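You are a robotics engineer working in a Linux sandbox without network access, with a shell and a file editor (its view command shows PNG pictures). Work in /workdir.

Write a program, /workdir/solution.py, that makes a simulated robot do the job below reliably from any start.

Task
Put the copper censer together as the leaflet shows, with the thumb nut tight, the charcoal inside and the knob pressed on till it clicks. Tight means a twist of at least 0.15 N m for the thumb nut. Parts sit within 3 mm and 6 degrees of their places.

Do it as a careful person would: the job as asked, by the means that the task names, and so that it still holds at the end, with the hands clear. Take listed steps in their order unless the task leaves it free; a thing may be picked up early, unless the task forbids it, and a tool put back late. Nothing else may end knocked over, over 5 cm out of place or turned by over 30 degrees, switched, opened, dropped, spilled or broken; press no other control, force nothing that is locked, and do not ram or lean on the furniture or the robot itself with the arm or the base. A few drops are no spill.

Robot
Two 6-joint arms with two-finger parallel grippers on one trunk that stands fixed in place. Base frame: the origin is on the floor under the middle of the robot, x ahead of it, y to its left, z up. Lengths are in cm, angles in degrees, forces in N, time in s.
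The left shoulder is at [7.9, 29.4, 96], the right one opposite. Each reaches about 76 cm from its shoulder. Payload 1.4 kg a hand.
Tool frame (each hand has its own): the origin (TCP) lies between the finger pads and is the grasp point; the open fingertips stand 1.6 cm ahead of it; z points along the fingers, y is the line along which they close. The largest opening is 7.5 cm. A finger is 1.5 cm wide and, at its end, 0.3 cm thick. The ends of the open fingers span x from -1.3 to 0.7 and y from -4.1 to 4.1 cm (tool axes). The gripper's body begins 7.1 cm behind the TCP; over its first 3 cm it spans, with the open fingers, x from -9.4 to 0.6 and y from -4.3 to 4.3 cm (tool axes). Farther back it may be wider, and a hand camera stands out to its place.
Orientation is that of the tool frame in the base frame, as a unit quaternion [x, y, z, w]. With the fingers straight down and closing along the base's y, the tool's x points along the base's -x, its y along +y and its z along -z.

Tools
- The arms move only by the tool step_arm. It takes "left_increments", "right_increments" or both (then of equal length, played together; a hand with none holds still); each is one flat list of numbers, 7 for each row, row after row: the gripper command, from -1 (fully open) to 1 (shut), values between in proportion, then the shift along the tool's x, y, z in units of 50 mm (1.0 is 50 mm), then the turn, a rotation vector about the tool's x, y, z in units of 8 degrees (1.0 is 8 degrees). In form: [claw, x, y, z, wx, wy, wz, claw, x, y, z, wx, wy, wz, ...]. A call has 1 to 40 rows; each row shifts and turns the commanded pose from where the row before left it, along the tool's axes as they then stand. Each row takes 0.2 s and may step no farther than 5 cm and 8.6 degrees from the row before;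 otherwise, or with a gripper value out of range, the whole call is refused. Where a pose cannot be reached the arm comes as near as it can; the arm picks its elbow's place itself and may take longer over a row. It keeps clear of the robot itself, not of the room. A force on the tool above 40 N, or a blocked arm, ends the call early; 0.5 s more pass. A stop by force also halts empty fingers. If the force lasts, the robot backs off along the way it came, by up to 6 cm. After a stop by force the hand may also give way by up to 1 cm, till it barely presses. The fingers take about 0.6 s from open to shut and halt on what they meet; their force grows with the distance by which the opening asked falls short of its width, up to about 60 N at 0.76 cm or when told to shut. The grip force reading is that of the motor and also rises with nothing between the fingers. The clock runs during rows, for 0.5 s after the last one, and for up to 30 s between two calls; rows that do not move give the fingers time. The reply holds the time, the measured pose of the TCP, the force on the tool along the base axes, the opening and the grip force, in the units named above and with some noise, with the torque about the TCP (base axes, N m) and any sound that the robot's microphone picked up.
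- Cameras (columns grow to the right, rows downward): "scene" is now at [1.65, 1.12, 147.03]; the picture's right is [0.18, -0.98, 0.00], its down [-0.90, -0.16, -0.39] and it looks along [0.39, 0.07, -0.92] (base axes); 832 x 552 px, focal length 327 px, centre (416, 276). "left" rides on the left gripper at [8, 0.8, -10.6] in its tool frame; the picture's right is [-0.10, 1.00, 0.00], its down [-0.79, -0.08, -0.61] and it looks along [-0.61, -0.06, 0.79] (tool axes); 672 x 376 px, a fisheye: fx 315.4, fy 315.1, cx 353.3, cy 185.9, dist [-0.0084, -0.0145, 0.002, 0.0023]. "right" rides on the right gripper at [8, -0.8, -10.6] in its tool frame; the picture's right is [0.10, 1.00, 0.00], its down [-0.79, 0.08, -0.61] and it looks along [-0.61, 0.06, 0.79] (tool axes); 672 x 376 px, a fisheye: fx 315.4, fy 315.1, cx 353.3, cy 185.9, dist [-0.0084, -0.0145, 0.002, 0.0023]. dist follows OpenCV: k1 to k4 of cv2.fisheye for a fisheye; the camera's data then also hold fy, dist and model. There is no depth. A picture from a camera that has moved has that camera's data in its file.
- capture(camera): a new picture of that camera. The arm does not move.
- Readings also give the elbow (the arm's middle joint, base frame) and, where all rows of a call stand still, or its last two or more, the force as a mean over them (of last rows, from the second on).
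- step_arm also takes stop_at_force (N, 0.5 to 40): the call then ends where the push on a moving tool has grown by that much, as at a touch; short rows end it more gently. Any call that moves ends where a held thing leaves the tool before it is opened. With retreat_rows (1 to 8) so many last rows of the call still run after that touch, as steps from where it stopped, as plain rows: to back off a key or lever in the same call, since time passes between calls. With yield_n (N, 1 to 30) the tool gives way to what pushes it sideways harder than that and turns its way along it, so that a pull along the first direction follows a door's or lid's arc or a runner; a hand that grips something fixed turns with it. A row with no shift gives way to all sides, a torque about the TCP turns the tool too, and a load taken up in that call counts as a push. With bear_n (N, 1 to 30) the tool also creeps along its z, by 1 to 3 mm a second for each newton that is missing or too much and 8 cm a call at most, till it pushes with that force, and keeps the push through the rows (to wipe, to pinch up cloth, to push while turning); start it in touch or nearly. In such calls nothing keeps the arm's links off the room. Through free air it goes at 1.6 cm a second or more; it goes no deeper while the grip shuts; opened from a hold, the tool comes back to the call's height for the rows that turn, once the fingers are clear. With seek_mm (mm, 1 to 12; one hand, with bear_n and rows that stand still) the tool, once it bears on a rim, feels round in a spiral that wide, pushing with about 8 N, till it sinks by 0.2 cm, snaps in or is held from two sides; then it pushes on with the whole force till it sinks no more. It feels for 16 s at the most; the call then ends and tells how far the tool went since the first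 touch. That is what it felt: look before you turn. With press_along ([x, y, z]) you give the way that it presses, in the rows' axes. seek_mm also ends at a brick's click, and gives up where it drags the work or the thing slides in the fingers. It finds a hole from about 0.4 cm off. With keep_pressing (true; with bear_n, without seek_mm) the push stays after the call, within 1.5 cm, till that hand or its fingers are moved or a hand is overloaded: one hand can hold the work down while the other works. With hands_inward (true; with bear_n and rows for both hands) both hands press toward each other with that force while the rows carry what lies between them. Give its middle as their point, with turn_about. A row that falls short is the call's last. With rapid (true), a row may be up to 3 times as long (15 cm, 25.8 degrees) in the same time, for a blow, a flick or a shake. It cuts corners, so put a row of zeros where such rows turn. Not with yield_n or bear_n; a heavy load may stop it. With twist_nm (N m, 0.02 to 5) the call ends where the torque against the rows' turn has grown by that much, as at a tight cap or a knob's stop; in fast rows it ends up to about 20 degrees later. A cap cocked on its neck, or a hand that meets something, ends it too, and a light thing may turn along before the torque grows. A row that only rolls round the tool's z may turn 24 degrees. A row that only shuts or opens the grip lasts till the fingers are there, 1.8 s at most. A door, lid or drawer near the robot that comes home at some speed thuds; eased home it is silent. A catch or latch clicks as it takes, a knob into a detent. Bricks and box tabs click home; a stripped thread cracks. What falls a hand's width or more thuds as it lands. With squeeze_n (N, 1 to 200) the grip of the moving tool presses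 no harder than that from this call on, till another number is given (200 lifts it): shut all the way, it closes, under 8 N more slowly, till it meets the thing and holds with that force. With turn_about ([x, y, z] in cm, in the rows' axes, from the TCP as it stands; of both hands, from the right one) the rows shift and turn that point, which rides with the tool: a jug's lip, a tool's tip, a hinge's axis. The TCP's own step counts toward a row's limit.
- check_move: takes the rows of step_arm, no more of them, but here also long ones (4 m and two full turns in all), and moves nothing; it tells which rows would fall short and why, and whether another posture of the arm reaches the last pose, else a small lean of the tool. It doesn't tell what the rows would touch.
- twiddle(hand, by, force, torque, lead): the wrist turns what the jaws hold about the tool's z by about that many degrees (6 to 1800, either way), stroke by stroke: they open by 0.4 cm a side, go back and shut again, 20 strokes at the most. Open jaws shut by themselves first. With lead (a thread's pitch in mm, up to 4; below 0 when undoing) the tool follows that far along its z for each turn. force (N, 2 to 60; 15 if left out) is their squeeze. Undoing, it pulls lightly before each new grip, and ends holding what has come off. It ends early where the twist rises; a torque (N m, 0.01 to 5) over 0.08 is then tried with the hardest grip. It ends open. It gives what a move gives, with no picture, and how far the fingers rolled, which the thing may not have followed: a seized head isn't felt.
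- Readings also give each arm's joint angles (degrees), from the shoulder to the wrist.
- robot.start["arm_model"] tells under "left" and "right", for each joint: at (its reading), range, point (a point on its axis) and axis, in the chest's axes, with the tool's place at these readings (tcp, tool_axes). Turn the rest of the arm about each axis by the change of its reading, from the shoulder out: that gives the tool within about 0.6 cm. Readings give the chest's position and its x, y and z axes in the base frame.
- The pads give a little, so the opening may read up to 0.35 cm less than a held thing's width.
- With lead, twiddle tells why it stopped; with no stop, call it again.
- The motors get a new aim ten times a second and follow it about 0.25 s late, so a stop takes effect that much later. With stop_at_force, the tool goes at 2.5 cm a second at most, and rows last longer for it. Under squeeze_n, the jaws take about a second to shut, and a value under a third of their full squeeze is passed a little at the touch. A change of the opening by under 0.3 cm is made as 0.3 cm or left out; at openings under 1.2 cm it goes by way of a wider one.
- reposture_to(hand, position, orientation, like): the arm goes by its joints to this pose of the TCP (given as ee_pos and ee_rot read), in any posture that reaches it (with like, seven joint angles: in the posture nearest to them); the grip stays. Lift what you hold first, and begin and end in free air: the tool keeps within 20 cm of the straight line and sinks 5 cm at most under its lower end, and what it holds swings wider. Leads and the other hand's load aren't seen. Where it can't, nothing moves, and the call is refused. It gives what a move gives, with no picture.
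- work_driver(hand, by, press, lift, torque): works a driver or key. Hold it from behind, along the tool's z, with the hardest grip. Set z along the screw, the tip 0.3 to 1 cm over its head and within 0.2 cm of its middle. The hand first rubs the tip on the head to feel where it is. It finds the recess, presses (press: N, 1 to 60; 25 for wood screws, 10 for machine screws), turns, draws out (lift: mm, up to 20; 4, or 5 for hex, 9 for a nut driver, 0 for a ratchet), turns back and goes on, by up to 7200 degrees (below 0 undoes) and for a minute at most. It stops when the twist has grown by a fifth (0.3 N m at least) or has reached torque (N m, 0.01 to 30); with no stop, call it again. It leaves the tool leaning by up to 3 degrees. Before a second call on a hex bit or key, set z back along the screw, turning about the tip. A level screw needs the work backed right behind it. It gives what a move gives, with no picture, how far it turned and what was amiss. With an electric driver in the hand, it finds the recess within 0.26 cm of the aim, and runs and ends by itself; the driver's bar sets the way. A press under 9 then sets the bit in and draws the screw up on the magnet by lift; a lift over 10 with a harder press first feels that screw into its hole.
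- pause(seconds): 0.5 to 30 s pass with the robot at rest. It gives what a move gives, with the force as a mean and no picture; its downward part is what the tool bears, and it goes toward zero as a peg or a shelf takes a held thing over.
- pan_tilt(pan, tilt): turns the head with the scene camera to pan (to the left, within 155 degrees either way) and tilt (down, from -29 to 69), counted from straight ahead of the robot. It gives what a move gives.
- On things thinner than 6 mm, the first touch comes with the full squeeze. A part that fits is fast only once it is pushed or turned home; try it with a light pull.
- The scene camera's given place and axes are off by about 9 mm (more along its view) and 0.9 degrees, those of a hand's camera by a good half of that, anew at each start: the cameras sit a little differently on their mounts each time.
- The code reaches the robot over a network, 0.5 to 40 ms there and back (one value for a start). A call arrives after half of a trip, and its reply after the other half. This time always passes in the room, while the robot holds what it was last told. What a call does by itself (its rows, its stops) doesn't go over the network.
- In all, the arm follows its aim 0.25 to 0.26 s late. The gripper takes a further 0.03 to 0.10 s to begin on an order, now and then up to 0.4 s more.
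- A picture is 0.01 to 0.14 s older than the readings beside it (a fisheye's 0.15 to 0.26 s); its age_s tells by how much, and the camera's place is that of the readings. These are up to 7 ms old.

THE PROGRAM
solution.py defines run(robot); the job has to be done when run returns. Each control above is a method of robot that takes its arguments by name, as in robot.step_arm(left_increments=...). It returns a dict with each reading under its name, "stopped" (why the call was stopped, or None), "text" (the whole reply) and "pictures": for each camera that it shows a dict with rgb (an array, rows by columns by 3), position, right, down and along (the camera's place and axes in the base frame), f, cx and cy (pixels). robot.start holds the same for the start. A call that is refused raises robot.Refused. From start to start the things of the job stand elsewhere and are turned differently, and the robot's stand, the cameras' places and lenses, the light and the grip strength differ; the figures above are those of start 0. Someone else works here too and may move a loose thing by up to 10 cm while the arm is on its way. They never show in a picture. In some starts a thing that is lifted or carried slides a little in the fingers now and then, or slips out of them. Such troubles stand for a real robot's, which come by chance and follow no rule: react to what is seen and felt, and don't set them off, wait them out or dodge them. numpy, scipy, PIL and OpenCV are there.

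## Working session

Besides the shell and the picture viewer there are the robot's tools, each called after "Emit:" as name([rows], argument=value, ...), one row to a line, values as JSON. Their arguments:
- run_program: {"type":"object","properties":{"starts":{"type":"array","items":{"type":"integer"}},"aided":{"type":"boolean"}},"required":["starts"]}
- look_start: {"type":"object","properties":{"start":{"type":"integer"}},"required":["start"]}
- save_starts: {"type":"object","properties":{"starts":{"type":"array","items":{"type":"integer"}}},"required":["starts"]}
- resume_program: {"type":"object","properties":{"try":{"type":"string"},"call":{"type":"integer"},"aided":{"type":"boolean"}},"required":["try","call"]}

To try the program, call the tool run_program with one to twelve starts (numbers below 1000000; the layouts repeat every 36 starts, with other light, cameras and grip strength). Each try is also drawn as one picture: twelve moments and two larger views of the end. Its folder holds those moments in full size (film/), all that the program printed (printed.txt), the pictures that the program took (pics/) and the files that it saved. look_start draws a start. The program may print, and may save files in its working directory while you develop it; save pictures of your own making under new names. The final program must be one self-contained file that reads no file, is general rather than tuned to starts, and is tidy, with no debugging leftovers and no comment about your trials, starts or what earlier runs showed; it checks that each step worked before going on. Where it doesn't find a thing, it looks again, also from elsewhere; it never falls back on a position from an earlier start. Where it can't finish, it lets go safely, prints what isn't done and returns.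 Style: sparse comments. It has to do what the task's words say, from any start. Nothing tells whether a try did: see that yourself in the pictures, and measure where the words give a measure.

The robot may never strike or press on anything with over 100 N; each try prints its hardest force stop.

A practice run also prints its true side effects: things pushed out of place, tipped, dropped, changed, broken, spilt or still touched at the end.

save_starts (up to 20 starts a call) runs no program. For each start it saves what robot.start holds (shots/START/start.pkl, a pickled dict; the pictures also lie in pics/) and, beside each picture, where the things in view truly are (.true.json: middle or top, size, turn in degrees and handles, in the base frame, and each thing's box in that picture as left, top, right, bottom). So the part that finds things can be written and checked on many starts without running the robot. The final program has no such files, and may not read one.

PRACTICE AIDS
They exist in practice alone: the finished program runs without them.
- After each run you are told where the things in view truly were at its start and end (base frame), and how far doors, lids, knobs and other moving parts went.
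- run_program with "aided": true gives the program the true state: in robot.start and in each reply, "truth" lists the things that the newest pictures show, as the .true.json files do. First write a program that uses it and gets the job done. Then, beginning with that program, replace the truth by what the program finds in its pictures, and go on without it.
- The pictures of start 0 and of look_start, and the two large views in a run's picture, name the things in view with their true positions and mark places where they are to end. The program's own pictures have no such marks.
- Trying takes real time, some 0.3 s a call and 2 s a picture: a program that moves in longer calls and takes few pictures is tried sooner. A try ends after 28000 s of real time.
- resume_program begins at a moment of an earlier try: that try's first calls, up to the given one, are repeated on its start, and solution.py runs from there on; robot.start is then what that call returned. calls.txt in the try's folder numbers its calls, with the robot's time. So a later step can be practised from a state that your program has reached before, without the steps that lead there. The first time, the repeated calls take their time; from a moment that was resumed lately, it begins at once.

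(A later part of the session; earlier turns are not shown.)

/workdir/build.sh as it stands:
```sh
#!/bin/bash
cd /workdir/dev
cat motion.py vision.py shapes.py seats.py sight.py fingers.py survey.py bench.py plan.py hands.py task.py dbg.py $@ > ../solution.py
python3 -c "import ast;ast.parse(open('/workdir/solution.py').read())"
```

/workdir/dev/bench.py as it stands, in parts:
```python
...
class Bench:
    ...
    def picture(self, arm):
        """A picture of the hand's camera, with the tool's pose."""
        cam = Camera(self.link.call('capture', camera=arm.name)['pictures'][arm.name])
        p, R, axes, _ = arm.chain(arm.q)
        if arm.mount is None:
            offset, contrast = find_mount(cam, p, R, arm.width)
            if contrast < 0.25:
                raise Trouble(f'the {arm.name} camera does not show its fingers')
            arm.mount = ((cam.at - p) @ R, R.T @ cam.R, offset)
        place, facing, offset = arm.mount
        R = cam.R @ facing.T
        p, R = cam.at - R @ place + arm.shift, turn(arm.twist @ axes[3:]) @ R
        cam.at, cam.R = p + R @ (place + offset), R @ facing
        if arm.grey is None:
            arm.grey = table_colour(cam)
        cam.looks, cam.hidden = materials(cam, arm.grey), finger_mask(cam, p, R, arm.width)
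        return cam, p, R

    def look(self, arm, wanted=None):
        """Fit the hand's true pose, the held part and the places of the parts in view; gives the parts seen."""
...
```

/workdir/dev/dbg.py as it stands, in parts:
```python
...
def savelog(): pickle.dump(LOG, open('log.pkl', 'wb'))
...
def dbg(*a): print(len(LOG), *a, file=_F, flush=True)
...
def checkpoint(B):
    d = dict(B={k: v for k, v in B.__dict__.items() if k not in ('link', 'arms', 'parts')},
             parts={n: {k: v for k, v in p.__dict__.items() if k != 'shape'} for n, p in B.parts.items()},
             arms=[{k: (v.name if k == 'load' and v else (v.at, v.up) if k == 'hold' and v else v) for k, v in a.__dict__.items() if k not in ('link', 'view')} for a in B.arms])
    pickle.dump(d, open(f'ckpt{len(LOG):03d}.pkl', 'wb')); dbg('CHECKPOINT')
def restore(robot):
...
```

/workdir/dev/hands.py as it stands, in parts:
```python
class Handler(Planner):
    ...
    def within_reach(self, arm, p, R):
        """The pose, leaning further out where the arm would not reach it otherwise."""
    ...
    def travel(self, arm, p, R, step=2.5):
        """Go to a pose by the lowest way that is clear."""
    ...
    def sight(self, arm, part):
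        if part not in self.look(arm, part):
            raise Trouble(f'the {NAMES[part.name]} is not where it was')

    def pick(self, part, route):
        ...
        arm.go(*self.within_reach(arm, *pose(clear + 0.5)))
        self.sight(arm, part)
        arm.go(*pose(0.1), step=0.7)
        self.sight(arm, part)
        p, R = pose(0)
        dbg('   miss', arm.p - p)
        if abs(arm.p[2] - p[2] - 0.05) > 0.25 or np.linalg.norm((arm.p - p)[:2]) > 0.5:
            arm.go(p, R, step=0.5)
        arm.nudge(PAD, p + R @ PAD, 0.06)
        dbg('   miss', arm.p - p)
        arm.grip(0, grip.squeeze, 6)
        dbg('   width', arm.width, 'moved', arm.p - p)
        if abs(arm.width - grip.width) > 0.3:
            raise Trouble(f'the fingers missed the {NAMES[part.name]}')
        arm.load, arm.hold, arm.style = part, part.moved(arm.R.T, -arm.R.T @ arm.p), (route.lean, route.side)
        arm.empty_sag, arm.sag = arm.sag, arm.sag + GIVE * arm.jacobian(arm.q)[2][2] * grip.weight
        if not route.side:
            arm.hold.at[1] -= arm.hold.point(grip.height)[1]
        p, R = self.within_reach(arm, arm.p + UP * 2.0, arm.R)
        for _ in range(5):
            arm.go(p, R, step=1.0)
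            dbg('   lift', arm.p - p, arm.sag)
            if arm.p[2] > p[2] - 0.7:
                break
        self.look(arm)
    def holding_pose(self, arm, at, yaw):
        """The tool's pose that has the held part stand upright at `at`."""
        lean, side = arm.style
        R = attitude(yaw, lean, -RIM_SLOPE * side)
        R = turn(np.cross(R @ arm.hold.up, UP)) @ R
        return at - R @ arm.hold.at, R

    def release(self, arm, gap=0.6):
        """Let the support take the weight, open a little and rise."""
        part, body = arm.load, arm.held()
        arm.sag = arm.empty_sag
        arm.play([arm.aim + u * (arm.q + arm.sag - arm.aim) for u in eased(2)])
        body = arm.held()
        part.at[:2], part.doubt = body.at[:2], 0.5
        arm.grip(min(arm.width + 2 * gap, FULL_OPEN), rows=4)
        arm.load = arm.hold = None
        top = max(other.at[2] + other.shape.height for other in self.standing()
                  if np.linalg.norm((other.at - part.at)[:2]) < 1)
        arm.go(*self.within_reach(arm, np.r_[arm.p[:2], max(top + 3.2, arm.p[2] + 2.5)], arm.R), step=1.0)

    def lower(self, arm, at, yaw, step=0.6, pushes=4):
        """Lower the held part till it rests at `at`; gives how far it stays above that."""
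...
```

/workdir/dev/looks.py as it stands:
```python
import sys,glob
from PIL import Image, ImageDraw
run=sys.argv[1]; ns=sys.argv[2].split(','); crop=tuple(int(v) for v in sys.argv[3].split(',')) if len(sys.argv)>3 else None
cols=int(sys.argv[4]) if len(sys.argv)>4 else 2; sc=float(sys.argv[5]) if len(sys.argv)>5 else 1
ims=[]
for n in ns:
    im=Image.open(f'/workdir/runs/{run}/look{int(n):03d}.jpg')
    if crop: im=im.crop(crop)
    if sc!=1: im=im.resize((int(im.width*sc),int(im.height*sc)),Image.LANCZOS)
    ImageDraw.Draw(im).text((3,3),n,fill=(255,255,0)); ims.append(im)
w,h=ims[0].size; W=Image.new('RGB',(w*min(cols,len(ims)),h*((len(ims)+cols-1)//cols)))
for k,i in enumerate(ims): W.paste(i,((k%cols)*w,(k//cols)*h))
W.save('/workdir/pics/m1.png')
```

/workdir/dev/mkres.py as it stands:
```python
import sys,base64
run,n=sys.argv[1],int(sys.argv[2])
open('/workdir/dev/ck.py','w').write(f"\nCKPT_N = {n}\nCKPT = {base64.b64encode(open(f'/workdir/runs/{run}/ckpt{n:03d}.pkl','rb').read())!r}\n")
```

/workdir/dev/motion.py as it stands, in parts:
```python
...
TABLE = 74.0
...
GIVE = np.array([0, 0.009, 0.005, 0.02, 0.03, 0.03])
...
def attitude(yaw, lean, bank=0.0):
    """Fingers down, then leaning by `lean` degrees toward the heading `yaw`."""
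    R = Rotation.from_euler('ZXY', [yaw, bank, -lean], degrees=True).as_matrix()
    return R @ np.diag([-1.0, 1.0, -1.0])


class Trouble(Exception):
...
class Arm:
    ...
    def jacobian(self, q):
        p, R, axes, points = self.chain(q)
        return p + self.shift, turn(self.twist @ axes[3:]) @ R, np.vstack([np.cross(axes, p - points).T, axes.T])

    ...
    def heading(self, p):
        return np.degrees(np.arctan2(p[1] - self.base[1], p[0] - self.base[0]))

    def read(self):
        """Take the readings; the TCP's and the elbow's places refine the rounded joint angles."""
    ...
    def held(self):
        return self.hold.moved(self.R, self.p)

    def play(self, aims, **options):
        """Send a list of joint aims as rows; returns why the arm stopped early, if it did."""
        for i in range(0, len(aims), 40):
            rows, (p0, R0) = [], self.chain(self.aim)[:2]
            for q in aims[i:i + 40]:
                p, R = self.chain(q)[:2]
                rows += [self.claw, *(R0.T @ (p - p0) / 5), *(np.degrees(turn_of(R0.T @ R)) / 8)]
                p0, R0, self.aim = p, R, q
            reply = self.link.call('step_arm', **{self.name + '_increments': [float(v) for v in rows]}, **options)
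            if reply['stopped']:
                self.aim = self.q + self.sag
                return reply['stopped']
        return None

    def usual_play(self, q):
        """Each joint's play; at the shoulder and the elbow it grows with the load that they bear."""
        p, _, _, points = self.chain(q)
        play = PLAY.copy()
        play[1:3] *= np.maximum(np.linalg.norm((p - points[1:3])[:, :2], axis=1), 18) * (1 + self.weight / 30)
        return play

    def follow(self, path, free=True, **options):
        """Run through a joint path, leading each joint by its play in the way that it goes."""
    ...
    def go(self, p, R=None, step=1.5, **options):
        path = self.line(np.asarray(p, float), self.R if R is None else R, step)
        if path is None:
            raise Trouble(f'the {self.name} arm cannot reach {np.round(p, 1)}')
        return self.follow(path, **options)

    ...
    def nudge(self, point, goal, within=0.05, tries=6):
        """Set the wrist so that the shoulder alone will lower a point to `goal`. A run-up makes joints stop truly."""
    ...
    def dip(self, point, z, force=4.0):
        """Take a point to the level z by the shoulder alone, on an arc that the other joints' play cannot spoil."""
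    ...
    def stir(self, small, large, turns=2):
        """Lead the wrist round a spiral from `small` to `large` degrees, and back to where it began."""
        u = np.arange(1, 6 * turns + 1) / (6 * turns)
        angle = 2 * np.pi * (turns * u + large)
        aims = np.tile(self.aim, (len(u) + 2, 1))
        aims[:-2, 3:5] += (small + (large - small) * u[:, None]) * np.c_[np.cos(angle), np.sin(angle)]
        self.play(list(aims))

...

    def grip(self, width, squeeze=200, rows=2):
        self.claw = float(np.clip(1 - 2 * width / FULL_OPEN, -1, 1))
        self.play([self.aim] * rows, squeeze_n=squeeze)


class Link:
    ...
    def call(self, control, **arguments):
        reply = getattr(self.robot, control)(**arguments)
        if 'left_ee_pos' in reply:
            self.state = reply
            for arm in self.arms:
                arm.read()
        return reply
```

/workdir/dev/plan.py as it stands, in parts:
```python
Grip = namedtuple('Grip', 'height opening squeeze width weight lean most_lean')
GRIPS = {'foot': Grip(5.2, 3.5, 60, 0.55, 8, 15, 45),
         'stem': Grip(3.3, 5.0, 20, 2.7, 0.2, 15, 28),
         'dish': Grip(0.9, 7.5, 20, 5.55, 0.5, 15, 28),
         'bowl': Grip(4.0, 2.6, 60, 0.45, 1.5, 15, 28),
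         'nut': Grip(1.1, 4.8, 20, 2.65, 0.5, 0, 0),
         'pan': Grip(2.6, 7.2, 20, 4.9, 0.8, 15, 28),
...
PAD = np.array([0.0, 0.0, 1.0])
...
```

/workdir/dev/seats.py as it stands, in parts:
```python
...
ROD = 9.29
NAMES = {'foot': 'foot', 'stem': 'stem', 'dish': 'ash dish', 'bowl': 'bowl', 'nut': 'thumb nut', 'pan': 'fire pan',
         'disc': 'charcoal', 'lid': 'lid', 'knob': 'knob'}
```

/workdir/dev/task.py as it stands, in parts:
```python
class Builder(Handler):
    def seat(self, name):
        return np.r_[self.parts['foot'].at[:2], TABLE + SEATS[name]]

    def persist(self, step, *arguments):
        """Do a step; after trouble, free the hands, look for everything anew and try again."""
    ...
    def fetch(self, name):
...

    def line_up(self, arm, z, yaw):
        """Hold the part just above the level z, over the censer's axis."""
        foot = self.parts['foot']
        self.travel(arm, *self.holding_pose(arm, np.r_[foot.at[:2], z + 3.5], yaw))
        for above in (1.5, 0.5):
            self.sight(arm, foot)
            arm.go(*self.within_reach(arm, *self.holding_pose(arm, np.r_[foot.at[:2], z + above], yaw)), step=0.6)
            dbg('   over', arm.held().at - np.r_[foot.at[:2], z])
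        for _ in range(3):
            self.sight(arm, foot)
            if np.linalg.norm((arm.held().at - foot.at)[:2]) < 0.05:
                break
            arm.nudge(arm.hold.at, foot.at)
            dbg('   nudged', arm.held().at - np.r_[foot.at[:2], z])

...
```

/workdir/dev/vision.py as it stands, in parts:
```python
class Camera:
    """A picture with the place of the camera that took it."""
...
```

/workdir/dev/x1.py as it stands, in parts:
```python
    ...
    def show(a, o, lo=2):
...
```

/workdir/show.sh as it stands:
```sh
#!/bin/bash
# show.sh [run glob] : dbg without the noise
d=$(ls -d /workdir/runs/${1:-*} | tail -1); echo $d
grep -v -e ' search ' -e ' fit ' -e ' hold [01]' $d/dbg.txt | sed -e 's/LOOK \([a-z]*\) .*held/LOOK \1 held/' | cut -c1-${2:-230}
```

```bash
cd /workdir
python3 - <<'E'
s=open('dev/task.py').read()
a=s.index('    def line_up(self')
s=s[:a]+'''    def hover(self, arm, base, z, yaw):
        """Hold the part a little above the level z, over the axis of the part `base`."""
        self.travel(arm, *self.holding_pose(arm, np.r_[base.at[:2], z + 4.0], yaw))
        self.sight(arm, base)
        for _ in range(3):
            arm.go(*self.within_reach(arm, *self.holding_pose(arm, np.r_[base.at[:2], z + 1.5], yaw)), step=0.6)
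            self.sight(arm, base)
            miss = arm.held().at - np.r_[base.at[:2], z + 1.5]
            dbg('   over', miss)
            if abs(miss[2]) < 0.7 and np.linalg.norm(miss[:2]) < 0.7:
                break

    def find_hole(self, arm, base, z, depth=0.7, enough=0.4):
        """Peck with the held part at the tip of a peg, each time where the hole most likely is, till it sinks."""
        steps = np.arange(-20, 21) * 0.025
        grid = np.stack(np.meshgrid(steps, steps), -1)
        ways = attitude(arm.heading(base.at), 0)[:2, :2]
        odds = np.exp(-0.5 * ((grid @ ways / [0.2, 0.11]) ** 2).sum(-1))
        for _ in range(16):
            offset = grid.reshape(-1, 2)[cv2.GaussianBlur(odds, (0, 0), 3).argmax()]
            arm.nudge(arm.hold.at, np.r_[base.at[:2] + offset, z], 0.06, 4)
            arm.dip(arm.hold.at, z - depth)
            dbg('   peck', offset @ ways, '->', (arm.held().at - base.at)[:2] @ ways, round(arm.held().at[2] - z, 2))
            if arm.held().at[2] > z - enough:
                arm.stir(1.0, 1.8)
                dbg('   stirred', (arm.held().at - base.at)[:2] @ ways, round(arm.held().at[2] - z, 2))
            if arm.held().at[2] < z - enough:
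                self.sight(arm, base)
                miss = arm.held().at - np.r_[base.at[:2], z]
                dbg('   in', miss[:2] @ ways, miss[2])
                if miss[2] < -enough and np.linalg.norm(miss[:2]) < 0.6:
                    return
            odds *= 1 - 0.85 * np.exp(-(np.linalg.norm(grid - (arm.held().at - base.at)[:2], axis=-1) / 0.13) ** 4)
            arm.dip(arm.hold.at, z + 1.2)
            self.sight(arm, base)
        raise Trouble(f'the {NAMES[arm.load.name]} does not go on')

    def thread(self, name):
        arm, yaw = self.fetch(name)
        self.hover(arm, self.parts['foot'], TABLE + ROD, yaw)
        checkpoint(self)
        self.thread_on(arm, yaw)

    def thread_on(self, arm, yaw):
        part, foot = arm.load, self.parts['foot']
        self.find_hole(arm, foot, TABLE + ROD)
        arm.grip(0, GRIPS[part.name].squeeze / 4)
        self.lower(arm, self.seat(part.name), yaw)
        self.look(arm)
        part.at, part.fitted = self.seat(part.name), True
        self.release(arm)
        part.at = self.seat(part.name)
        self.look(arm)
        checkpoint(self)
'''
open('dev/task.py','w').write(s)
s=open('dev/plan.py').read()
s=s.replace("'stem': Grip(3.3, 5.0, 20,","'stem': Grip(3.3, 5.0, 60,").replace("'dish': Grip(0.9, 7.5, 20,","'dish': Grip(0.9, 7.5, 40,")
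open('dev/plan.py','w').write(s)
s=open('dev/hands.py').read()
s=s.replace("""        arm.nudge(PAD, p + R @ PAD, 0.06)
""","""        arm.nudge(PAD, np.r_[(p + R @ PAD)[:2], (arm.p + arm.R @ PAD)[2]], 0.15, 3)
""")
s=s.replace("""        arm.empty_sag, arm.sag = arm.sag, arm.sag + GIVE * arm.jacobian(arm.q)[2][2] * grip.weight
""","""        arm.bear(grip.weight)
""").replace("        arm.sag = arm.empty_sag\n","        arm.bear(0)\n")
open('dev/hands.py','w').write(s)
s=open('dev/motion.py').read()
s=s.replace("    def usual_play(self",'''    def bear(self, weight):
        self.sag = self.sag + GIVE * self.jacobian(self.q)[2][2] * (weight - self.weight)
        self.weight = weight

    def usual_play(self''')
s=s.replace("    def grip(self",'''    def rest(self):
        """Wait till the arm has stopped creeping."""
        for _ in range(4):
            before = self.p
            self.link.call('pause', seconds=0.5)
            if np.linalg.norm(self.p - before) < 0.06:
                break

    def grip(self''')
open('dev/motion.py','w').write(s)
s=open('dev/bench.py').read()
s=s.replace("""        cam = Camera(self.link.call('capture', camera=arm.name)""","""        arm.rest()
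        cam = Camera(self.link.call('capture', camera=arm.name)""")
open('dev/bench.py','w').write(s)
E
cat > dev/x4.py <<'E'

def run(robot):
    try:
        B = restore(robot); arm = B.arms[0]
        for a in B.arms: a.stiffness = np.ones(6); a.weight = 0.0
        arm.grip(0, 60, 4)
        B.hover(arm, B.parts['foot'], TABLE + ROD, -45)
        B.thread_on(arm, -45)
        for n in ('dish', 'bowl'): B.persist(B.thread, n)
    except Trouble as e: print('TROUBLE', e); dbg('TROUBLE', e)
    finally: savelog()
E
./build.sh ck.py x4.py
```

```text
(no output)
```

Emit:
resume_program(try="011_start32", call=62, aided=true)

```text
start 32: the program ran to its end; ended at 474 s after 225 calls; force stops 0; side effects: none; picture: runs/017_start32/film.png
truly, at the start (base frame, cm): onyx censer foot middle [49.3, -2.3, 78.7], turned -26.0 degrees; turned stem middle [37.2, 25.1, 76.0], turned -97.0 degrees; brass ash dish middle [40.1, 10.9, 74.6], turned -162.0 degrees; copper bowl middle [57.2, 16.6, 76.5], turned -3.0 degrees; iron fire pan middle [41.2, -20.0, 75.6], turned 174.0 degrees; charcoal disc middle [51.2, -19.5, 74.6], turned -118.0 degrees; pierced lid middle [55.8, -30.7, 77.2], turned -43.0 degrees; thumb nut middle [34.1, -22.6, 74.7], turned -8.0 degrees; wooden knob middle [48.6, 15.1, 75.2], turned -136.0 degrees
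truly, at the end (base frame, cm): onyx censer foot middle [38.6, -2.5, 78.7], turned -21.0 degrees; turned stem middle [38.6, -2.4, 78.4], turned -133.0 degrees; brass ash dish middle [40.0, 10.8, 74.6], turned -155.0 degrees; copper bowl middle [57.2, 16.6, 76.5], turned -3.0 degrees; iron fire pan middle [41.2, -20.0, 75.6], turned 174.0 degrees; charcoal disc middle [51.2, -19.5, 74.6], turned -118.0 degrees; pierced lid middle [55.8, -30.7, 77.2], turned -43.0 degrees; thumb nut middle [34.1, -22.6, 74.7], turned -8.0 degrees; wooden knob middle [48.6, 15.1, 75.2], turned -136.0 degrees; leaflet middle [74.2, -4.0, 87.3], turned -90.0 degrees
TROUBLE the ash dish does not go on
```

```bash
cd /workdir; ./show.sh | grep -v -e ' nudge' -e ' dip ' -e lifted
```

```text
/workdir/runs/017_start32
63 travel left [39.7  -3.6  91.34] z 89.59387760853346 margin 1.7 4
64    at [-0.08 -0.    0.29] [-0.02 -0.26  0.34] sag [ 0.01 -0.6   0.15 -0.09  0.05  0.12]
66 LOOK left held stem at [39.66 -3.58 87.66] up [0.01 0.05] tilt 0.1/1 err [-0.04  0.32  0.04] rel-foot est [-0.04  0.19] err [-0.14  0.19]
70 LOOK left held stem at [39.81 -3.58 84.55] up [ 0.   -0.08] tilt 0.1/1 err [0.01 0.32 0.04] rel-foot est [0.12 0.11] err [-0.08  0.11]
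70    over [ 0.12  0.11 -0.24]
74    peck [0. 0.] -> [ 0.26 -0.03] -0.7
76 LOOK left held stem at [39.51 -3.54 82.47] up [ 1.55 -1.07] tilt 1.9/3 err [-0.04  0.32 -0.04] rel-foot est [-0.19  0.09] err [-0.13  0.05]
76    in [ 0.2  -0.07] -0.8157294217521383
78    lower [-0.17  0.09  0.16]
79    lower [-0.12  0.12  0.13]
80    lower [-0.14  0.09  0.12]
81    lower [-0.12  0.13  0.1 ]
84 LOOK left held stem at [39.65 -3.57 76.42] up [0.02 0.38] tilt 0.4/1 err [0.06 0.34 0.  ] rel-foot est [0.02 0.01] err [0.02 0.02]
90 LOOK left p [39.49 -3.52 86.6 ] shift [-0.15 -0.37 -0.04] twist [-3.16  1.51  0.11] foot[0.11 0.17] stem[0.11 0.07] bowl[0.41 0.01] nut[-0.18  0.15] pan[-0.15 -0.04] disc[ 0.11 -0.39] lid[ 0.23 -0.79] 
90 CHECKPOINT
90 PICK dish (15, 0, np.float64(-29.30067729536866), np.float64(-45.009711137289806)) left
90 travel left [39.96 10.94 80.45] z 88.44592582628907 margin 1.5 22
91    at [ 0.19 -0.18  0.1 ] [-0.25 -0.36 -0.12] sag [ 0.01 -0.61  0.52 -0.36  0.15  0.12]
93 LOOK left p [40.29 10.75 80.78] shift [-0.03 -0.37  0.2 ] twist [-3.35  1.26  0.32] foot[-0.07  0.05] stem[-0.07 -0.05] dish[0.03 0.12] bowl[0.17 0.04] nut[-0.22  0.14] pan[-0.22 -0.15] knob[0.06 0.05] 
96 LOOK left p [39.85 11.09 77.56] shift [-0.04 -0.33  0.22] twist [-3.44  1.06  0.42] foot[-0.09 -0.07] stem[-0.09 -0.17] dish[0.02 0.16] bowl[0.34 0.08] nut[-0.29  0.02] pan[-0.23 -0.35] knob[0.06 0.05] 
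99 LOOK left p [39.9  10.95 76.17] shift [-0.07 -0.29  0.29] twist [-3.42  1.35  0.52] foot[-0.14 -0.26] stem[-0.14 -0.36] dish[-0.04  0.07] bowl[0.73 0.08] nut[-0.36 -0.05] pan[-0.28 -0.48] knob[ 0.08 -0.  ] 
99    miss [ 0.07 -0.14  0.31]
100    miss [ 0.07 -0.01 -0.08]
101    width 5.64 moved [ 0.06 -0.04 -0.06]
102    lift [-0.36  0.03  0.11] [ 0.01 -0.49  0.28 -0.57  0.02  0.06]
104 LOOK left held dish at [39.67 10.97 76.06] up [1.05 0.27] tilt 1.1/1 err [-0.12 -0.03 -0.05] rel-foot est [ 0.16 15.07] err [-0.02  0.18]
104 travel left [39.39 -3.95 89.06] z 81.83886630082323 margin 0.1 17
105   ! step_arm stopped in row 5 (left hand): the held thing left the tool; the commanded pose is now the measured one {'stopped in row 5 (left hand)': 'the held thing left the tool; the commanded pose is now the measured one'}
105    at [ 0.42 13.67 -6.63] [-0.45  0.69 14.1 ] sag [ 0.01 -0.49  0.28 -0.57  0.02  0.06]
107    hold again 0.0 0.0 [0. 0. 0.] [0. 0. 0.]
107 LOOK left held dish at [39.96  9.58 80.67] up [0.67 0.75] tilt 1.0/0 err [-0.03 -1.21  6.66] rel-foot est [ 0.44 13.51] err [ 0.05 -1.18]
110    hold again 0.06735407561063766 0.01 [0.11 0.02 0.06] [ 0.48  0.13 -0.13]
110 LOOK left held dish at [39.27 -3.97 84.05] up [-0.07 -0.93] tilt 0.9/0 err [ -0.73 -14.78  10.04] rel-foot est [-0.41 -0.24] err [ -0.81 -14.95]
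110    over [-0.41 -0.24 -0.74]
113    hold again 0.0396626777946949 0.01 [0.83 0.12 0.33] [ 2.75  0.47 -0.67]
113 LOOK left held dish at [39.89 -3.91 85.24] up [-0.56  0.37] tilt 0.7/0 err [ -0.12 -14.71  11.23] rel-foot est [ 0.05 -0.25] err [ -0.35 -14.95]
113    over [ 0.05 -0.25  0.45]
113 CHECKPOINT
120    peck [0. 0.] -> [ 0.09 -0.05] -0.18
121    stirred [ 0.1  -0.01] -0.2
125    hold again 0.04271896556019783 0.0 [0. 0. 0.] [0. 0. 0.]
125 LOOK left held dish at [39.91 -3.9  84.78] up [-0.52 -0.45] tilt 0.7/0 err [ -0.1  -14.71  10.77] rel-foot est [ 0.18 -0.15] err [ -0.22 -14.86]
132    peck [-0.11 -0.  ] -> [ 0.34 -0.02] -0.22
133    stirred [ 0.33 -0.05] -0.2
137    hold again 0.04820286110043526 0.01 [-0.06 -0.01 -0.03] [-0.27 -0.03  0.07]
137 LOOK left held dish at [39.74 -3.83 84.45] up [ 0.35 -1.38] tilt 1.4/0 err [ -0.25 -14.65  10.44] rel-foot est [ 0.07 -0.06] err [ -0.33 -14.78]
145    peck [-0.11 -0.  ] -> [ 0.12 -0.06] -0.22
146    stirred [ 0.13 -0.02] -0.21
151    hold again 0.041866034269332886 0.0 [0. 0. 0.] [0. 0. 0.]
151 LOOK left held dish at [39.91 -4.06 84.82] up [ 0.01 -0.95] tilt 1.0/0 err [ -0.09 -14.87  10.81] rel-foot est [ 0.21 -0.28] err [ -0.19 -14.98]
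157    peck [-0.11 -0.  ] -> [-0.14 -0.  ] -0.16
158    stirred [-0.14 -0.03] -0.16
162    hold again 0.03131989762187004 0.0 [0. 0. 0.] [0. 0. 0.]
162 LOOK left held dish at [40.28 -4.42 84.85] up [-0.46 -0.89] tilt 1.0/0 err [  0.27 -15.23  10.84] rel-foot est [ 0.58 -0.65] err [  0.18 -15.36]
169    peck [-0.05  0.09] -> [0.12 0.06] -0.18
170    stirred [0.13 0.02] -0.17
175    hold again 0.039065130054950714 0.0 [0. 0. 0.] [0. 0. 0.]
175 LOOK left held dish at [40.02 -4.05 84.64] up [ 0.75 -2.43] tilt 2.5/0 err [  0.03 -14.88  10.63] rel-foot est [ 0.31 -0.29] err [ -0.08 -15.01]
183    peck [-0.07  0.11] -> [0.09 0.08] -0.21
184    stirred [0.09 0.04] -0.2
189    hold again 0.04189888387918472 0.0 [0. 0. 0.] [0. 0. 0.]
189 LOOK left held dish at [40.07 -4.13 84.86] up [ 1.62 -3.44] tilt 3.8/0 err [  0.09 -14.96  10.85] rel-foot est [ 0.38 -0.37] err [  0.  -15.1]
196    peck [-0.11  0.11] -> [-0.03  0.09] -0.17
197    stirred [-0.01  0.09] -0.17
202    hold again 0.039147816598415375 0.01 [ 0.01 -0.02  0.  ] [ 0.06 -0.11 -0.02]
202 LOOK left held dish at [40.09 -3.99 84.39] up [ 2.54 -4.92] tilt 5.5/0 err [  0.12 -14.84  10.38] rel-foot est [ 0.36 -0.26] err [ -0.01 -15.01]
207    peck [-0.27  0.05] -> [-0.26  0.02] -0.21
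208    stirred [-0.27  0.  ] -0.21
211    hold again 0.044272396713495255 0.01 [-0.02  0.   -0.01] [-0.08  0.02  0.02]
211 LOOK left held dish at [40.31 -4.28 83.76] up [ 3.02 -5.34] tilt 6.1/0 err [  0.34 -15.14   9.75] rel-foot est [ 0.59 -0.55] err [  0.22 -15.31]
220    peck [-0.03 -0.14] -> [-0.33 -0.18] -0.25
221    stirred [-0.28 -0.23] -0.24
224    hold again 0.04662105068564415 0.01 [-0.02  0.   -0.01] [-0.08  0.    0.02]
224 LOOK left held dish at [40.18 -4.53 83.77] up [ 4.32 -5.82] tilt 7.3/0 err [  0.23 -15.39   9.75] rel-foot est [ 0.47 -0.76] err [  0.12 -15.52]
231    peck [-0.03 -0.14] -> [ 0.03 -0.17] -0.23
232    stirred [ 0.05 -0.19] -0.23
235    hold again 0.043747566640377045 0.01 [0.52 0.04 0.23] [ 1.95  0.18 -0.49]
235 LOOK left held dish at [39.89 -4.31 84.39] up [ 6.02 -7.28] tilt 9.5/0 err [ -0.05 -15.18  10.37] rel-foot est [ 0.24 -0.62] err [ -0.09 -15.39]
240    peck [-0.16  0.12] -> [-0.06  0.18] -1.67
242    hold again 0.09028396010398865 0.0 [0. 0. 0.] [0. 0. 0.]
242 LOOK left held dish at [39.81 -3.66 81.49] up [  6.39 -10.35] tilt 12.3/0 err [ -0.13 -14.57   7.47] rel-foot est [ 0.51 -0.56] err [ -0.22 -14.86]
242    in [-0.75 -0.03] -1.7997090393997013
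244    hold again 0.08458039909601212 0.0 [0. 0. 0.] [0. 0. 0.]
244 LOOK left held dish at [39.8  -3.66 81.5 ] up [  6.31 -10.32] tilt 12.2/0 err [ -0.14 -14.57   7.48] rel-foot est [ 0.5  -0.57] err [ -0.24 -14.88]
249    peck [-0.16  0.12] -> [1.04 0.06] 0.51
250    stirred [ 1.33 -0.01] 0.48
253    hold again 0.05726530775427818 0.0 [0. 0. 0.] [0. 0. 0.]
253 LOOK left held dish at [37.82 -1.57 85.57] up [  8.57 -12.8 ] tilt 15.6/0 err [ -2.09 -12.5   11.53] rel-foot est [-0.95  0.69] err [ -2.26 -12.74]
258    peck [-0.16  0.12] -> [-0.05 -0.05] 0.55
259    stirred [ 0.01 -0.32] 0.26
262    hold again 0.027606569230556488 0.02 [1.43 0.18 0.71] [-0.4  -0.11  0.11]
262 LOOK left held dish at [38.89 -2.8  85.93] up [ 5.21 -9.09] tilt 10.5/0 err [ -1.06 -13.7   11.91] rel-foot est [ 0.14 -0.46] err [ -1.21 -13.85]
266    peck [-0.16  0.12] -> [-0.12  0.04] 0.52
267    stirred [-0.28 -0.23] 0.17
270    hold again 0.027796363458037376 0.0 [0. 0. 0.] [0. 0. 0.]
270 LOOK left held dish at [39.18 -3.1  85.75] up [ 4.68 -8.66] tilt 9.9/0 err [ -0.78 -13.99  11.73] rel-foot est [ 0.42 -0.7 ] err [ -0.93 -14.09]
274    peck [-0.16  0.12] -> [-0.2  -0.06] 0.18
275    stirred [-0.1  -0.04] -0.06
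278    hold again 0.027515029534697533 0.0 [0. 0. 0.] [0. 0. 0.]
278 LOOK left held dish at [39.31 -3.   85.84] up [ 4.24 -9.22] tilt 10.2/0 err [ -0.64 -13.9   11.83] rel-foot est [ 0.58 -0.62] err [ -0.78 -14.02]
283    peck [-0.18  0.14] -> [0.05 0.06] 0.82
284    stirred [-0.19 -0.16] 0.43
287    hold again 0.029666632413864136 0.0 [0. 0. 0.] [0. 0. 0.]
287 LOOK left held dish at [39.05 -3.08 85.94] up [ 4.36 -8.72] tilt 9.8/0 err [ -0.9  -13.97  11.92] rel-foot est [ 0.33 -0.69] err [ -1.03 -14.08]
287 RETRY the ash dish does not go on
287 TROUBLE the ash dish does not go on
```

```bash
cd /workdir; python3 dev/looks.py 017_start32 84,99,104,107; grep -E '^10[0-7] ' runs/017_start32/dbg.txt | grep -v search | cut -c1-200; python3 - <<'E'
import pickle
for l in pickle.load(open('/workdir/runs/017_start32/log.pkl','rb')):
    if l and 100<=l['n']<=106 and l['control']!='capture': print(l['n'], l['reply']['t'], l['reply']['left_gripper_width'], l['reply']['left_gripper_force'], {k:v for k,v in l['args'].items() if 'incr' not in k}, [k for k in l['reply'] if 'sound' in k or 'hear' in k])
E
```

```text
100    miss [ 0.07 -0.01 -0.08]
101    width 5.64 moved [ 0.06 -0.04 -0.06]
102    lift [-0.36  0.03  0.11] [ 0.01 -0.49  0.28 -0.57  0.02  0.06]
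104    hold 0.9 [-0.01 -0.04 -0.03] [-0.12  0.73  0.03]
104    fit [ 0.03  0.01 -0.09] [ 0.18  0.29 -0.08] stem:0.70 bowl:0.73 nut:0.94 pan:1.00 knob:1.00
104 LOOK left p [39.55 11.09 77.84] shift [-0.05 -0.28  0.2 ] twist [-3.07  1.35  0.44] foot[-0.09 -0.21] stem[-0.09 -0.31] bowl[ 0.42 -0.01] nut[-0.33 -0.13] pan[-0.26 -0.44] knob[ 0.09 -0.03] held d
104 travel left [39.39 -3.95 89.06] z 81.83886630082323 margin 0.1 17
105   ! step_arm stopped in row 5 (left hand): the held thing left the tool; the commanded pose is now the measured one {'stopped in row 5 (left hand)': 'the held thing left the tool; the commanded po
105    at [ 0.42 13.67 -6.63] [-0.45  0.69 14.1 ] sag [ 0.01 -0.49  0.28 -0.57  0.02  0.06]
107    hold 0.0 [0. 0. 0.] [0. 0. 0.]
107    hold again 0.0 0.0 [0. 0. 0.] [0. 0. 0.]
107    fit [ 0.02 -0.    0.01] [-0.22  0.05 -0.05] stem:0.75 bowl:0.95 nut:0.89 pan:1.00 disc:1.00 knob:1.00
107 LOOK left p [39.83  9.72 82.45] shift [-0.03 -0.28  0.21] twist [-3.14  1.13  0.43] foot[-0.07 -0.03] stem[-0.07 -0.13] bowl[ 0.17 -0.02] nut[-0.24 -0.13] pan[-0.23 -0.34] disc[ 0.07 -0.65] knob[0
100 161.0 7.5 0.1 {} []
101 163.4 5.64 38.4 {'squeeze_n': 40} []
102 164.7 5.64 38.7 {} []
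103 165.7 5.64 38.4 {'seconds': 0.5} []
105 168.3 1.02 0.0 {} []
106 169.3 0.0 30.1 {'seconds': 0.5} []
```

View /workdir/pics/m1.png

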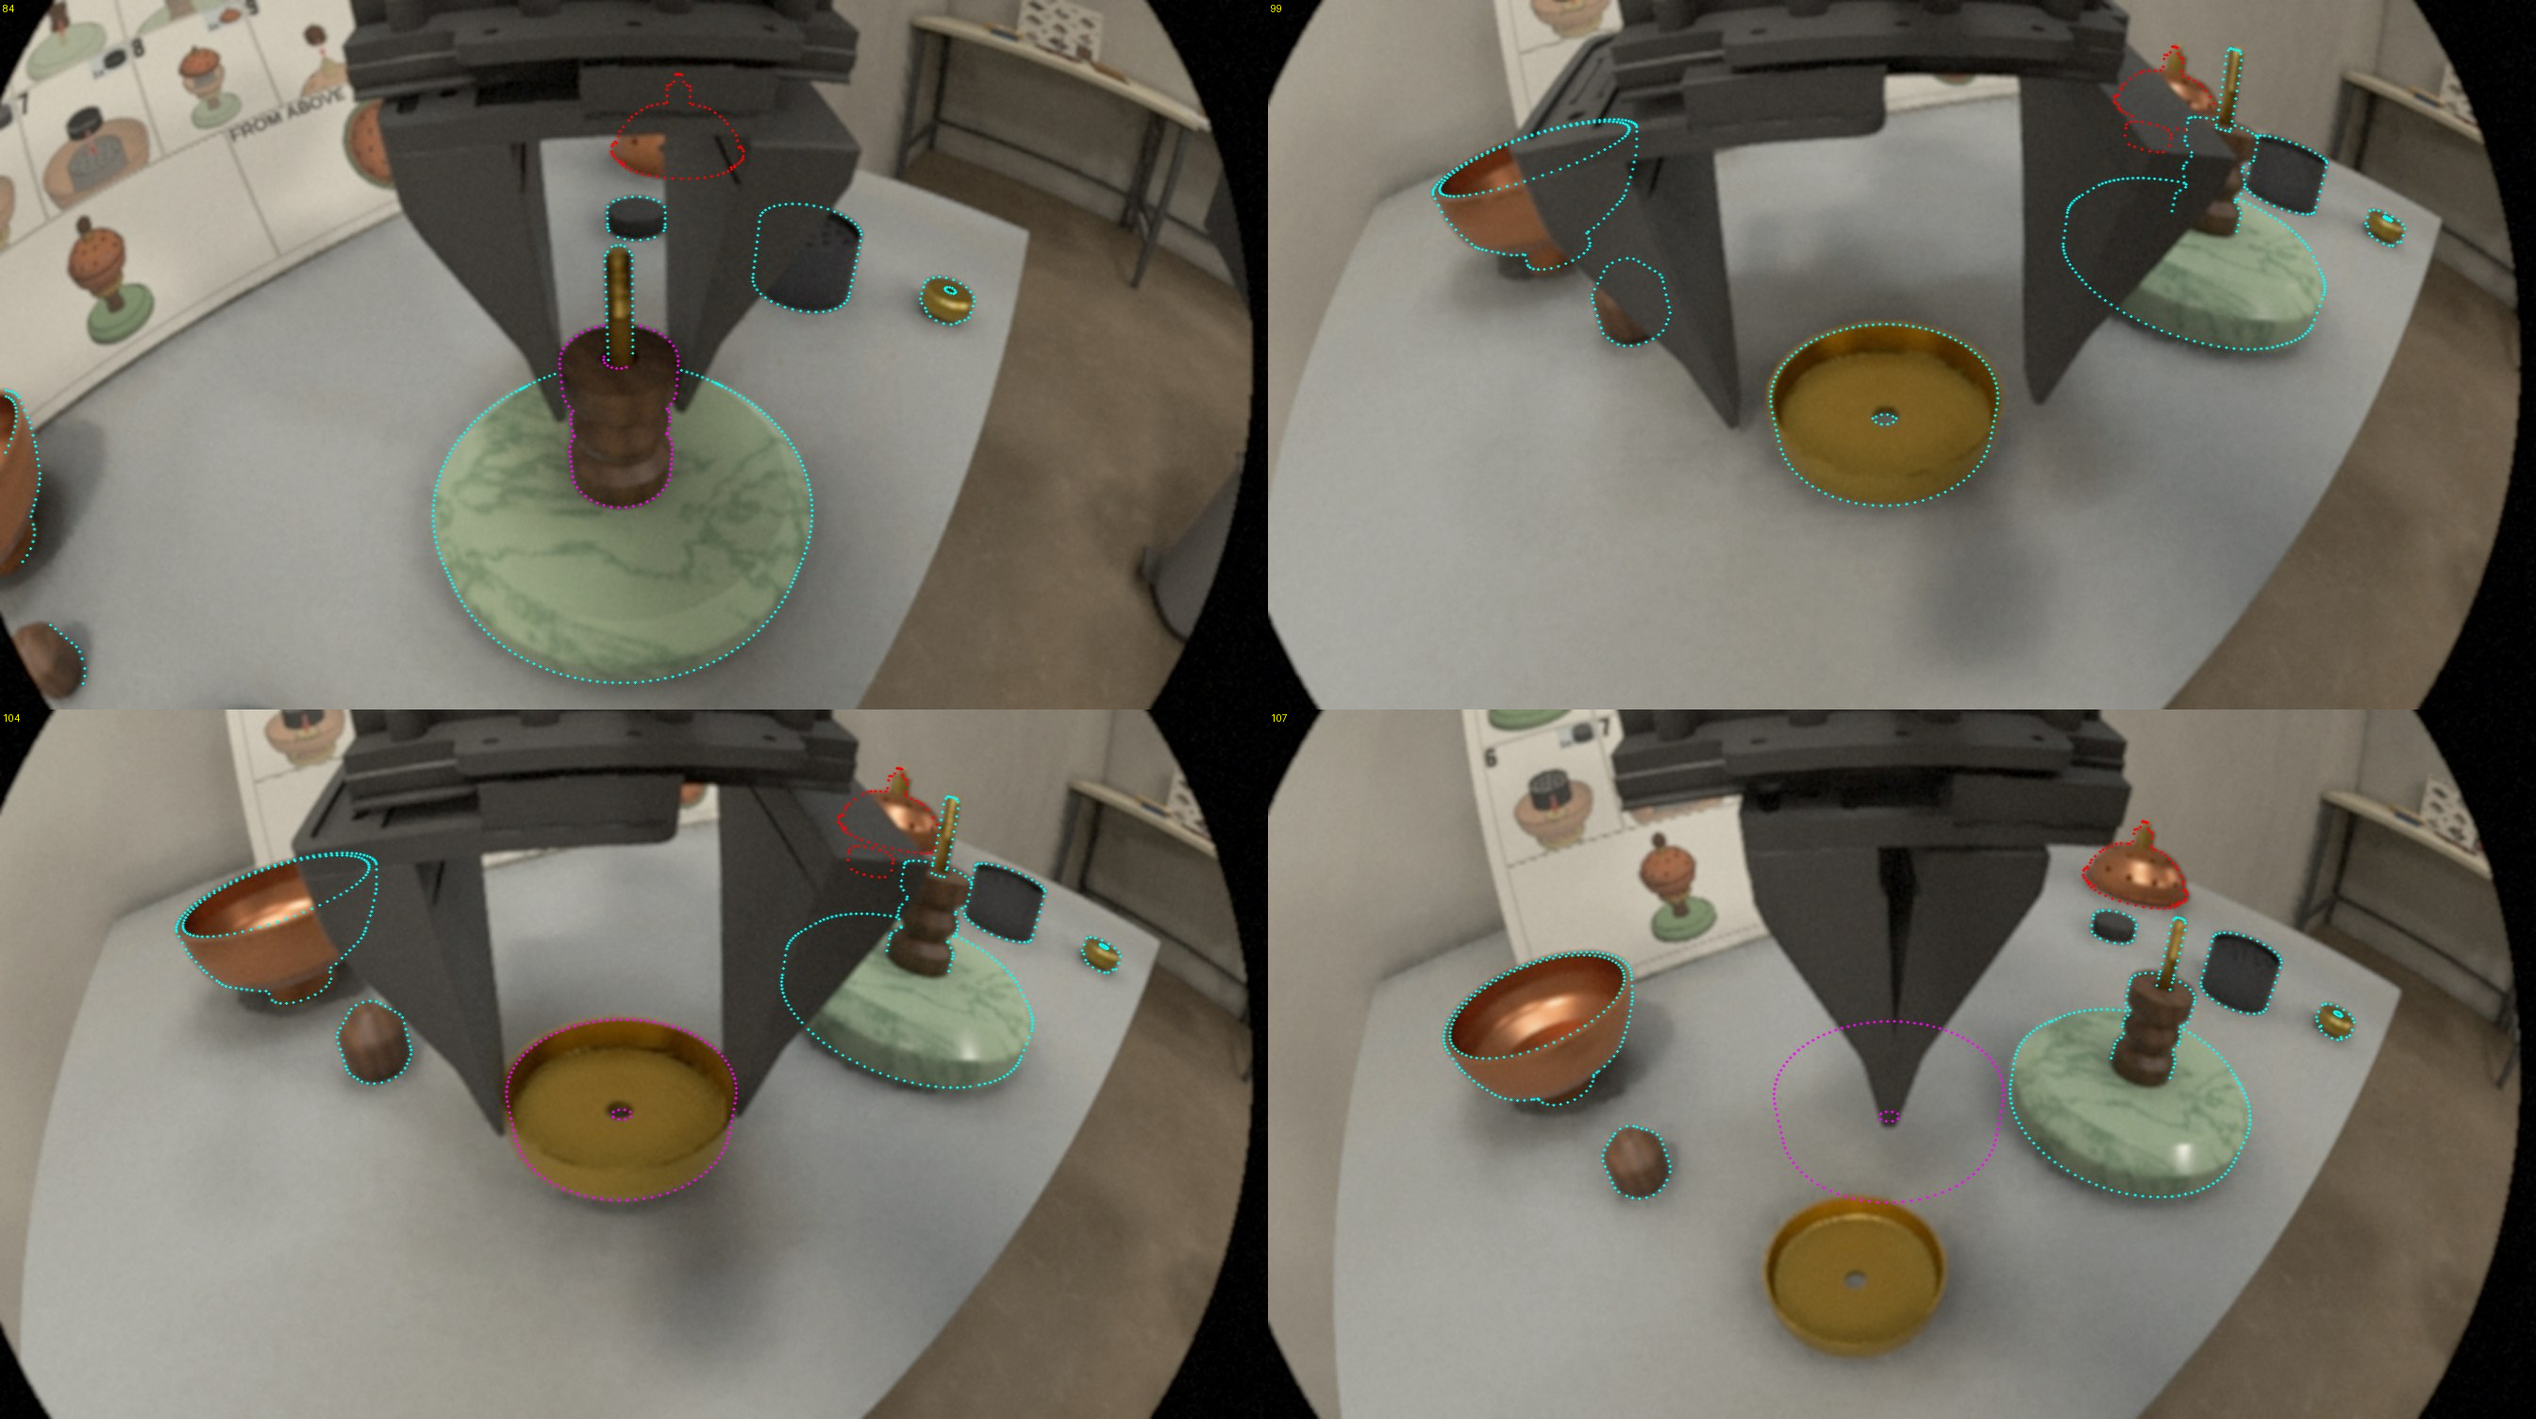

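```bash
cd /workdir
python3 - <<'E'
s=open('dev/motion.py').read()
s=s.replace("""            if reply['stopped']:
                self.aim = self.q + self.sag
                return reply['stopped']
        return None
""","""            if reply['stopped']:
                self.aim = self.q + self.sag
            self.check_load('left the tool' in (reply['stopped'] or ''))
            if reply['stopped']:
                return reply['stopped']
        return None

    def check_load(self, lost=False):
        if self.load and (lost or self.width < 0.5 * GRIPS[self.load.name].width):
            name, self.load, self.hold = self.load.name, None, None
            self.bear(0)
            raise Trouble(f'the {NAMES[name]} slipped out of the fingers')
""")
s=s.replace("""            self.link.call('pause', seconds=0.5)
""","""            self.link.call('pause', seconds=0.5)
            self.check_load()
""")
open('dev/motion.py','w').write(s)
E
python3 dev/mkres.py 017_start32 90
cat > dev/x4.py <<'E'

def run(robot):
    try:
        B = restore(robot)
        for n in ('dish', 'bowl'): B.persist(B.thread, n)
    except Trouble as e: print('TROUBLE', e); dbg('TROUBLE', e)
    finally: savelog()
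E
./build.sh ck.py x4.py; sed -n 86,94p runs/017_start32/calls.txt | cut -c1-150; wc -l runs/017_start32/calls.txt
```

```text
86 143.1 s step_arm
87 145.7 s step_arm
88 146.7 s pause
89 147.7 s pause
90 147.8 s capture
91 153.1 s step_arm
92 154.2 s pause
93 154.2 s capture
94 155.9 s step_arm
287 runs/017_start32/calls.txt
```

Emit:
resume_program(try="017_start32", call=90, aided=true)

```text
start 32: the program ran to its end; ended at 291 s after 108 calls; force stops 0; side effects: none; picture: runs/018_start32/film.png
truly, at the start (base frame, cm): onyx censer foot middle [49.3, -2.3, 78.7], turned -26.0 degrees; turned stem middle [37.2, 25.1, 76.0], turned -97.0 degrees; brass ash dish middle [40.1, 10.9, 74.6], turned -162.0 degrees; copper bowl middle [57.2, 16.6, 76.5], turned -3.0 degrees; iron fire pan middle [41.2, -20.0, 75.6], turned 174.0 degrees; charcoal disc middle [51.2, -19.5, 74.6], turned -118.0 degrees; pierced lid middle [55.8, -30.7, 77.2], turned -43.0 degrees; thumb nut middle [34.1, -22.6, 74.7], turned -8.0 degrees; wooden knob middle [48.6, 15.1, 75.2], turned -136.0 degrees
truly, at the end (base frame, cm): onyx censer foot middle [39.6, -3.9, 78.7], turned -20.0 degrees; turned stem middle [39.6, -3.9, 78.4], turned -133.0 degrees; brass ash dish middle [39.7, -3.9, 81.0], turned -176.0 degrees; copper bowl middle [39.6, -3.9, 83.2], turned -35.0 degrees; iron fire pan middle [41.2, -20.0, 75.6], turned 174.0 degrees; charcoal disc middle [51.2, -19.5, 74.6], turned -118.0 degrees; pierced lid middle [55.8, -30.7, 77.2], turned -43.0 degrees; thumb nut middle [34.1, -22.6, 74.7], turned -8.0 degrees; wooden knob middle [48.6, 15.1, 75.2], turned -136.0 degrees; leaflet middle [74.2, -4.0, 87.3], turned -90.0 degrees
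```

```bash
cd /workdir; ./show.sh | grep -v -e ' nudge' -e ' dip ' -e lifted -e 'LOOK [a-z]* p '
```

```text
/workdir/runs/018_start32
90 PICK dish (15, 0, np.float64(-29.30067729536866), np.float64(-45.009711137289806)) left
90 travel left [39.96 10.94 80.45] z 88.44592582628907 margin 1.5 22
91    at [ 0.14 -0.14  0.15] [-0.31 -0.42 -0.04] sag [ 0.01 -0.44  0.34 -0.28  0.15  0.12]
99    miss [-0.28  0.09  0.15]
101    miss [-0.05  0.08  0.16]
102    width 5.64 moved [-0.02  0.13  0.17]
103    lift [-0.39  0.1   0.1 ] [ 0.01 -0.29 -0.1  -0.44  0.12  0.09]
105 LOOK left held dish at [39.72 11.13 76.04] up [0.52 0.05] tilt 0.5/0 err [-0.08 -0.07 -0.07] rel-foot est [ 0.22 15.27] err [0.02 0.17]
105 travel left [39.3  -3.92 89.29] z 82.03656915700819 margin 0.1 18
106    at [-0.13  0.1  -0.4 ] [0.45 0.23 0.4 ] sag [-0.05 -0.39 -0.55 -0.24  0.12  0.09]
108 LOOK left held dish at [39.24 -4.12 86.88] up [ 0.38 -1.24] tilt 1.3/1 err [-0.05  0.16  0.06] rel-foot est [-0.47 -0.34] err [-0.16  0.05]
111 LOOK left held dish at [39.88 -4.03 84.95] up [-0.18 -0.42] tilt 0.5/1 err [0.08 0.37 0.14] rel-foot est [ 0.07 -0.34] err [-0.13  0.16]
111    over [ 0.07 -0.34  0.16]
111 CHECKPOINT
119    peck [0. 0.] -> [-0.06 -0.  ] 0.02
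120    stirred [-0.07 -0.05] 0.03
124 LOOK left held dish at [40.1  -4.02 84.68] up [ 0.73 -1.88] tilt 2.0/1 err [0.01 0.26 0.17] rel-foot est [ 0.33 -0.29] err [-0.16  0.1 ]
127    peck [0.12 0.02] -> [0.33 0.01] -0.73
129 LOOK left held dish at [39.54 -3.54 82.56] up [ 2.51 -3.77] tilt 4.5/4 err [-0.03  0.22  0.05] rel-foot est [-0.16  0.16] err [-0.14  0.02]
129    in [ 0.23 -0.  ] -0.727409296600527
131    lower [-0.07  0.07  0.3 ]
132    lower [-0.05  0.06  0.28]
133    lower [-0.02  0.05  0.24]
134    lower [-0.03  0.05  0.22]
137 LOOK left held dish at [39.71 -3.66 80.43] up [ 0.36 -0.27] tilt 0.5/0 err [0.01 0.23 0.02] rel-foot est [-0.01  0.03] err [-0.1   0.03]
142 CHECKPOINT
142 PICK bowl (19, 1, np.float64(-14.55227984990672), np.float64(-44.93961852853842)) left
142 travel left [58.48 21.21 84.19] z 88.18814673626301 margin 0.9 24
143    at [0.55 0.06 0.33] [ 0.48 -1.58 -0.13] sag [-0.07  0.05 -0.12  0.42 -0.28  0.04]
153    miss [0.23 0.   0.01]
154    miss [-0.11  0.07  0.05]
155    width 0.51 moved [-0.15  0.06  0.06]
156    lift [ 0.25 -0.02  0.25] [-0.05 -1.19 -0.33 -0.64 -0.37 -0.01]
158 LOOK left held bowl at [57.32 16.35 76.32] up [-0.36  1.39] tilt 1.4/1 err [ 0.11 -0.19  0.1 ] rel-foot est [17.51 20.1 ] err [-0.11 -0.34]
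158 travel left [42.96 -0.18 92.36] z 83.27820620035743 margin 0.0 18
159    at [ 0.48 -0.01  0.23] [ 0.11 -1.19 -0.31] sag [-0.02 -1.37  0.39 -0.63 -0.37  0.4 ]
162 LOOK left held bowl at [40.31 -3.78 86.85] up [-2.81  0.05] tilt 2.8/2 err [-0.12  0.12 -0.38] rel-foot est [ 0.51 -0.05] err [-0.31 -0.04]
165 LOOK left held bowl at [39.96 -3.5  84.88] up [-0.72 -0.45] tilt 0.8/1 err [ 0.02  0.28 -0.44] rel-foot est [0.06 0.07] err [-0.27 -0.05]
165    over [0.06 0.07 0.09]
165 CHECKPOINT
173    peck [0. 0.] -> [ 0.47 -0.12] -0.41
175 LOOK left held bowl at [39.49 -3.27 83.24] up [ 2.28 -0.48] tilt 2.3/3 err [-0.01  0.21 -0.18] rel-foot est [-0.22  0.62] err [-0.12  0.2 ]
175    in [0.59 0.29] -0.04861186171076781
178 LOOK left held bowl at [39.8  -3.43 84.47] up [0.94 0.17] tilt 1.0/2 err [ 0.04  0.27 -0.05] rel-foot est [0.1  0.48] err [-0.06  0.28]
183    peck [0. 0.] -> [0.34 0.01] -1.75
185 LOOK left held bowl at [39.53 -3.64 81.63] up [3.09 0.13] tilt 3.1/4 err [-0.04  0.26  0.01] rel-foot est [-0.18  0.26] err [-0.15  0.26]
185    in [0.31 0.05] -1.658632246300229
187    lower [-0.34  0.22  0.36]
188    lower [-0.34  0.2   0.33]
189    lower [-0.3   0.2   0.29]
190    lower [-0.27  0.19  0.23]
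193 LOOK left held bowl at [39.52 -3.82 80.68] up [-0.64  1.37] tilt 1.5/0 err [-0.1   0.14 -0.05] rel-foot est [-0.13  0.18] err [-0.16  0.24]
198 CHECKPOINT
```

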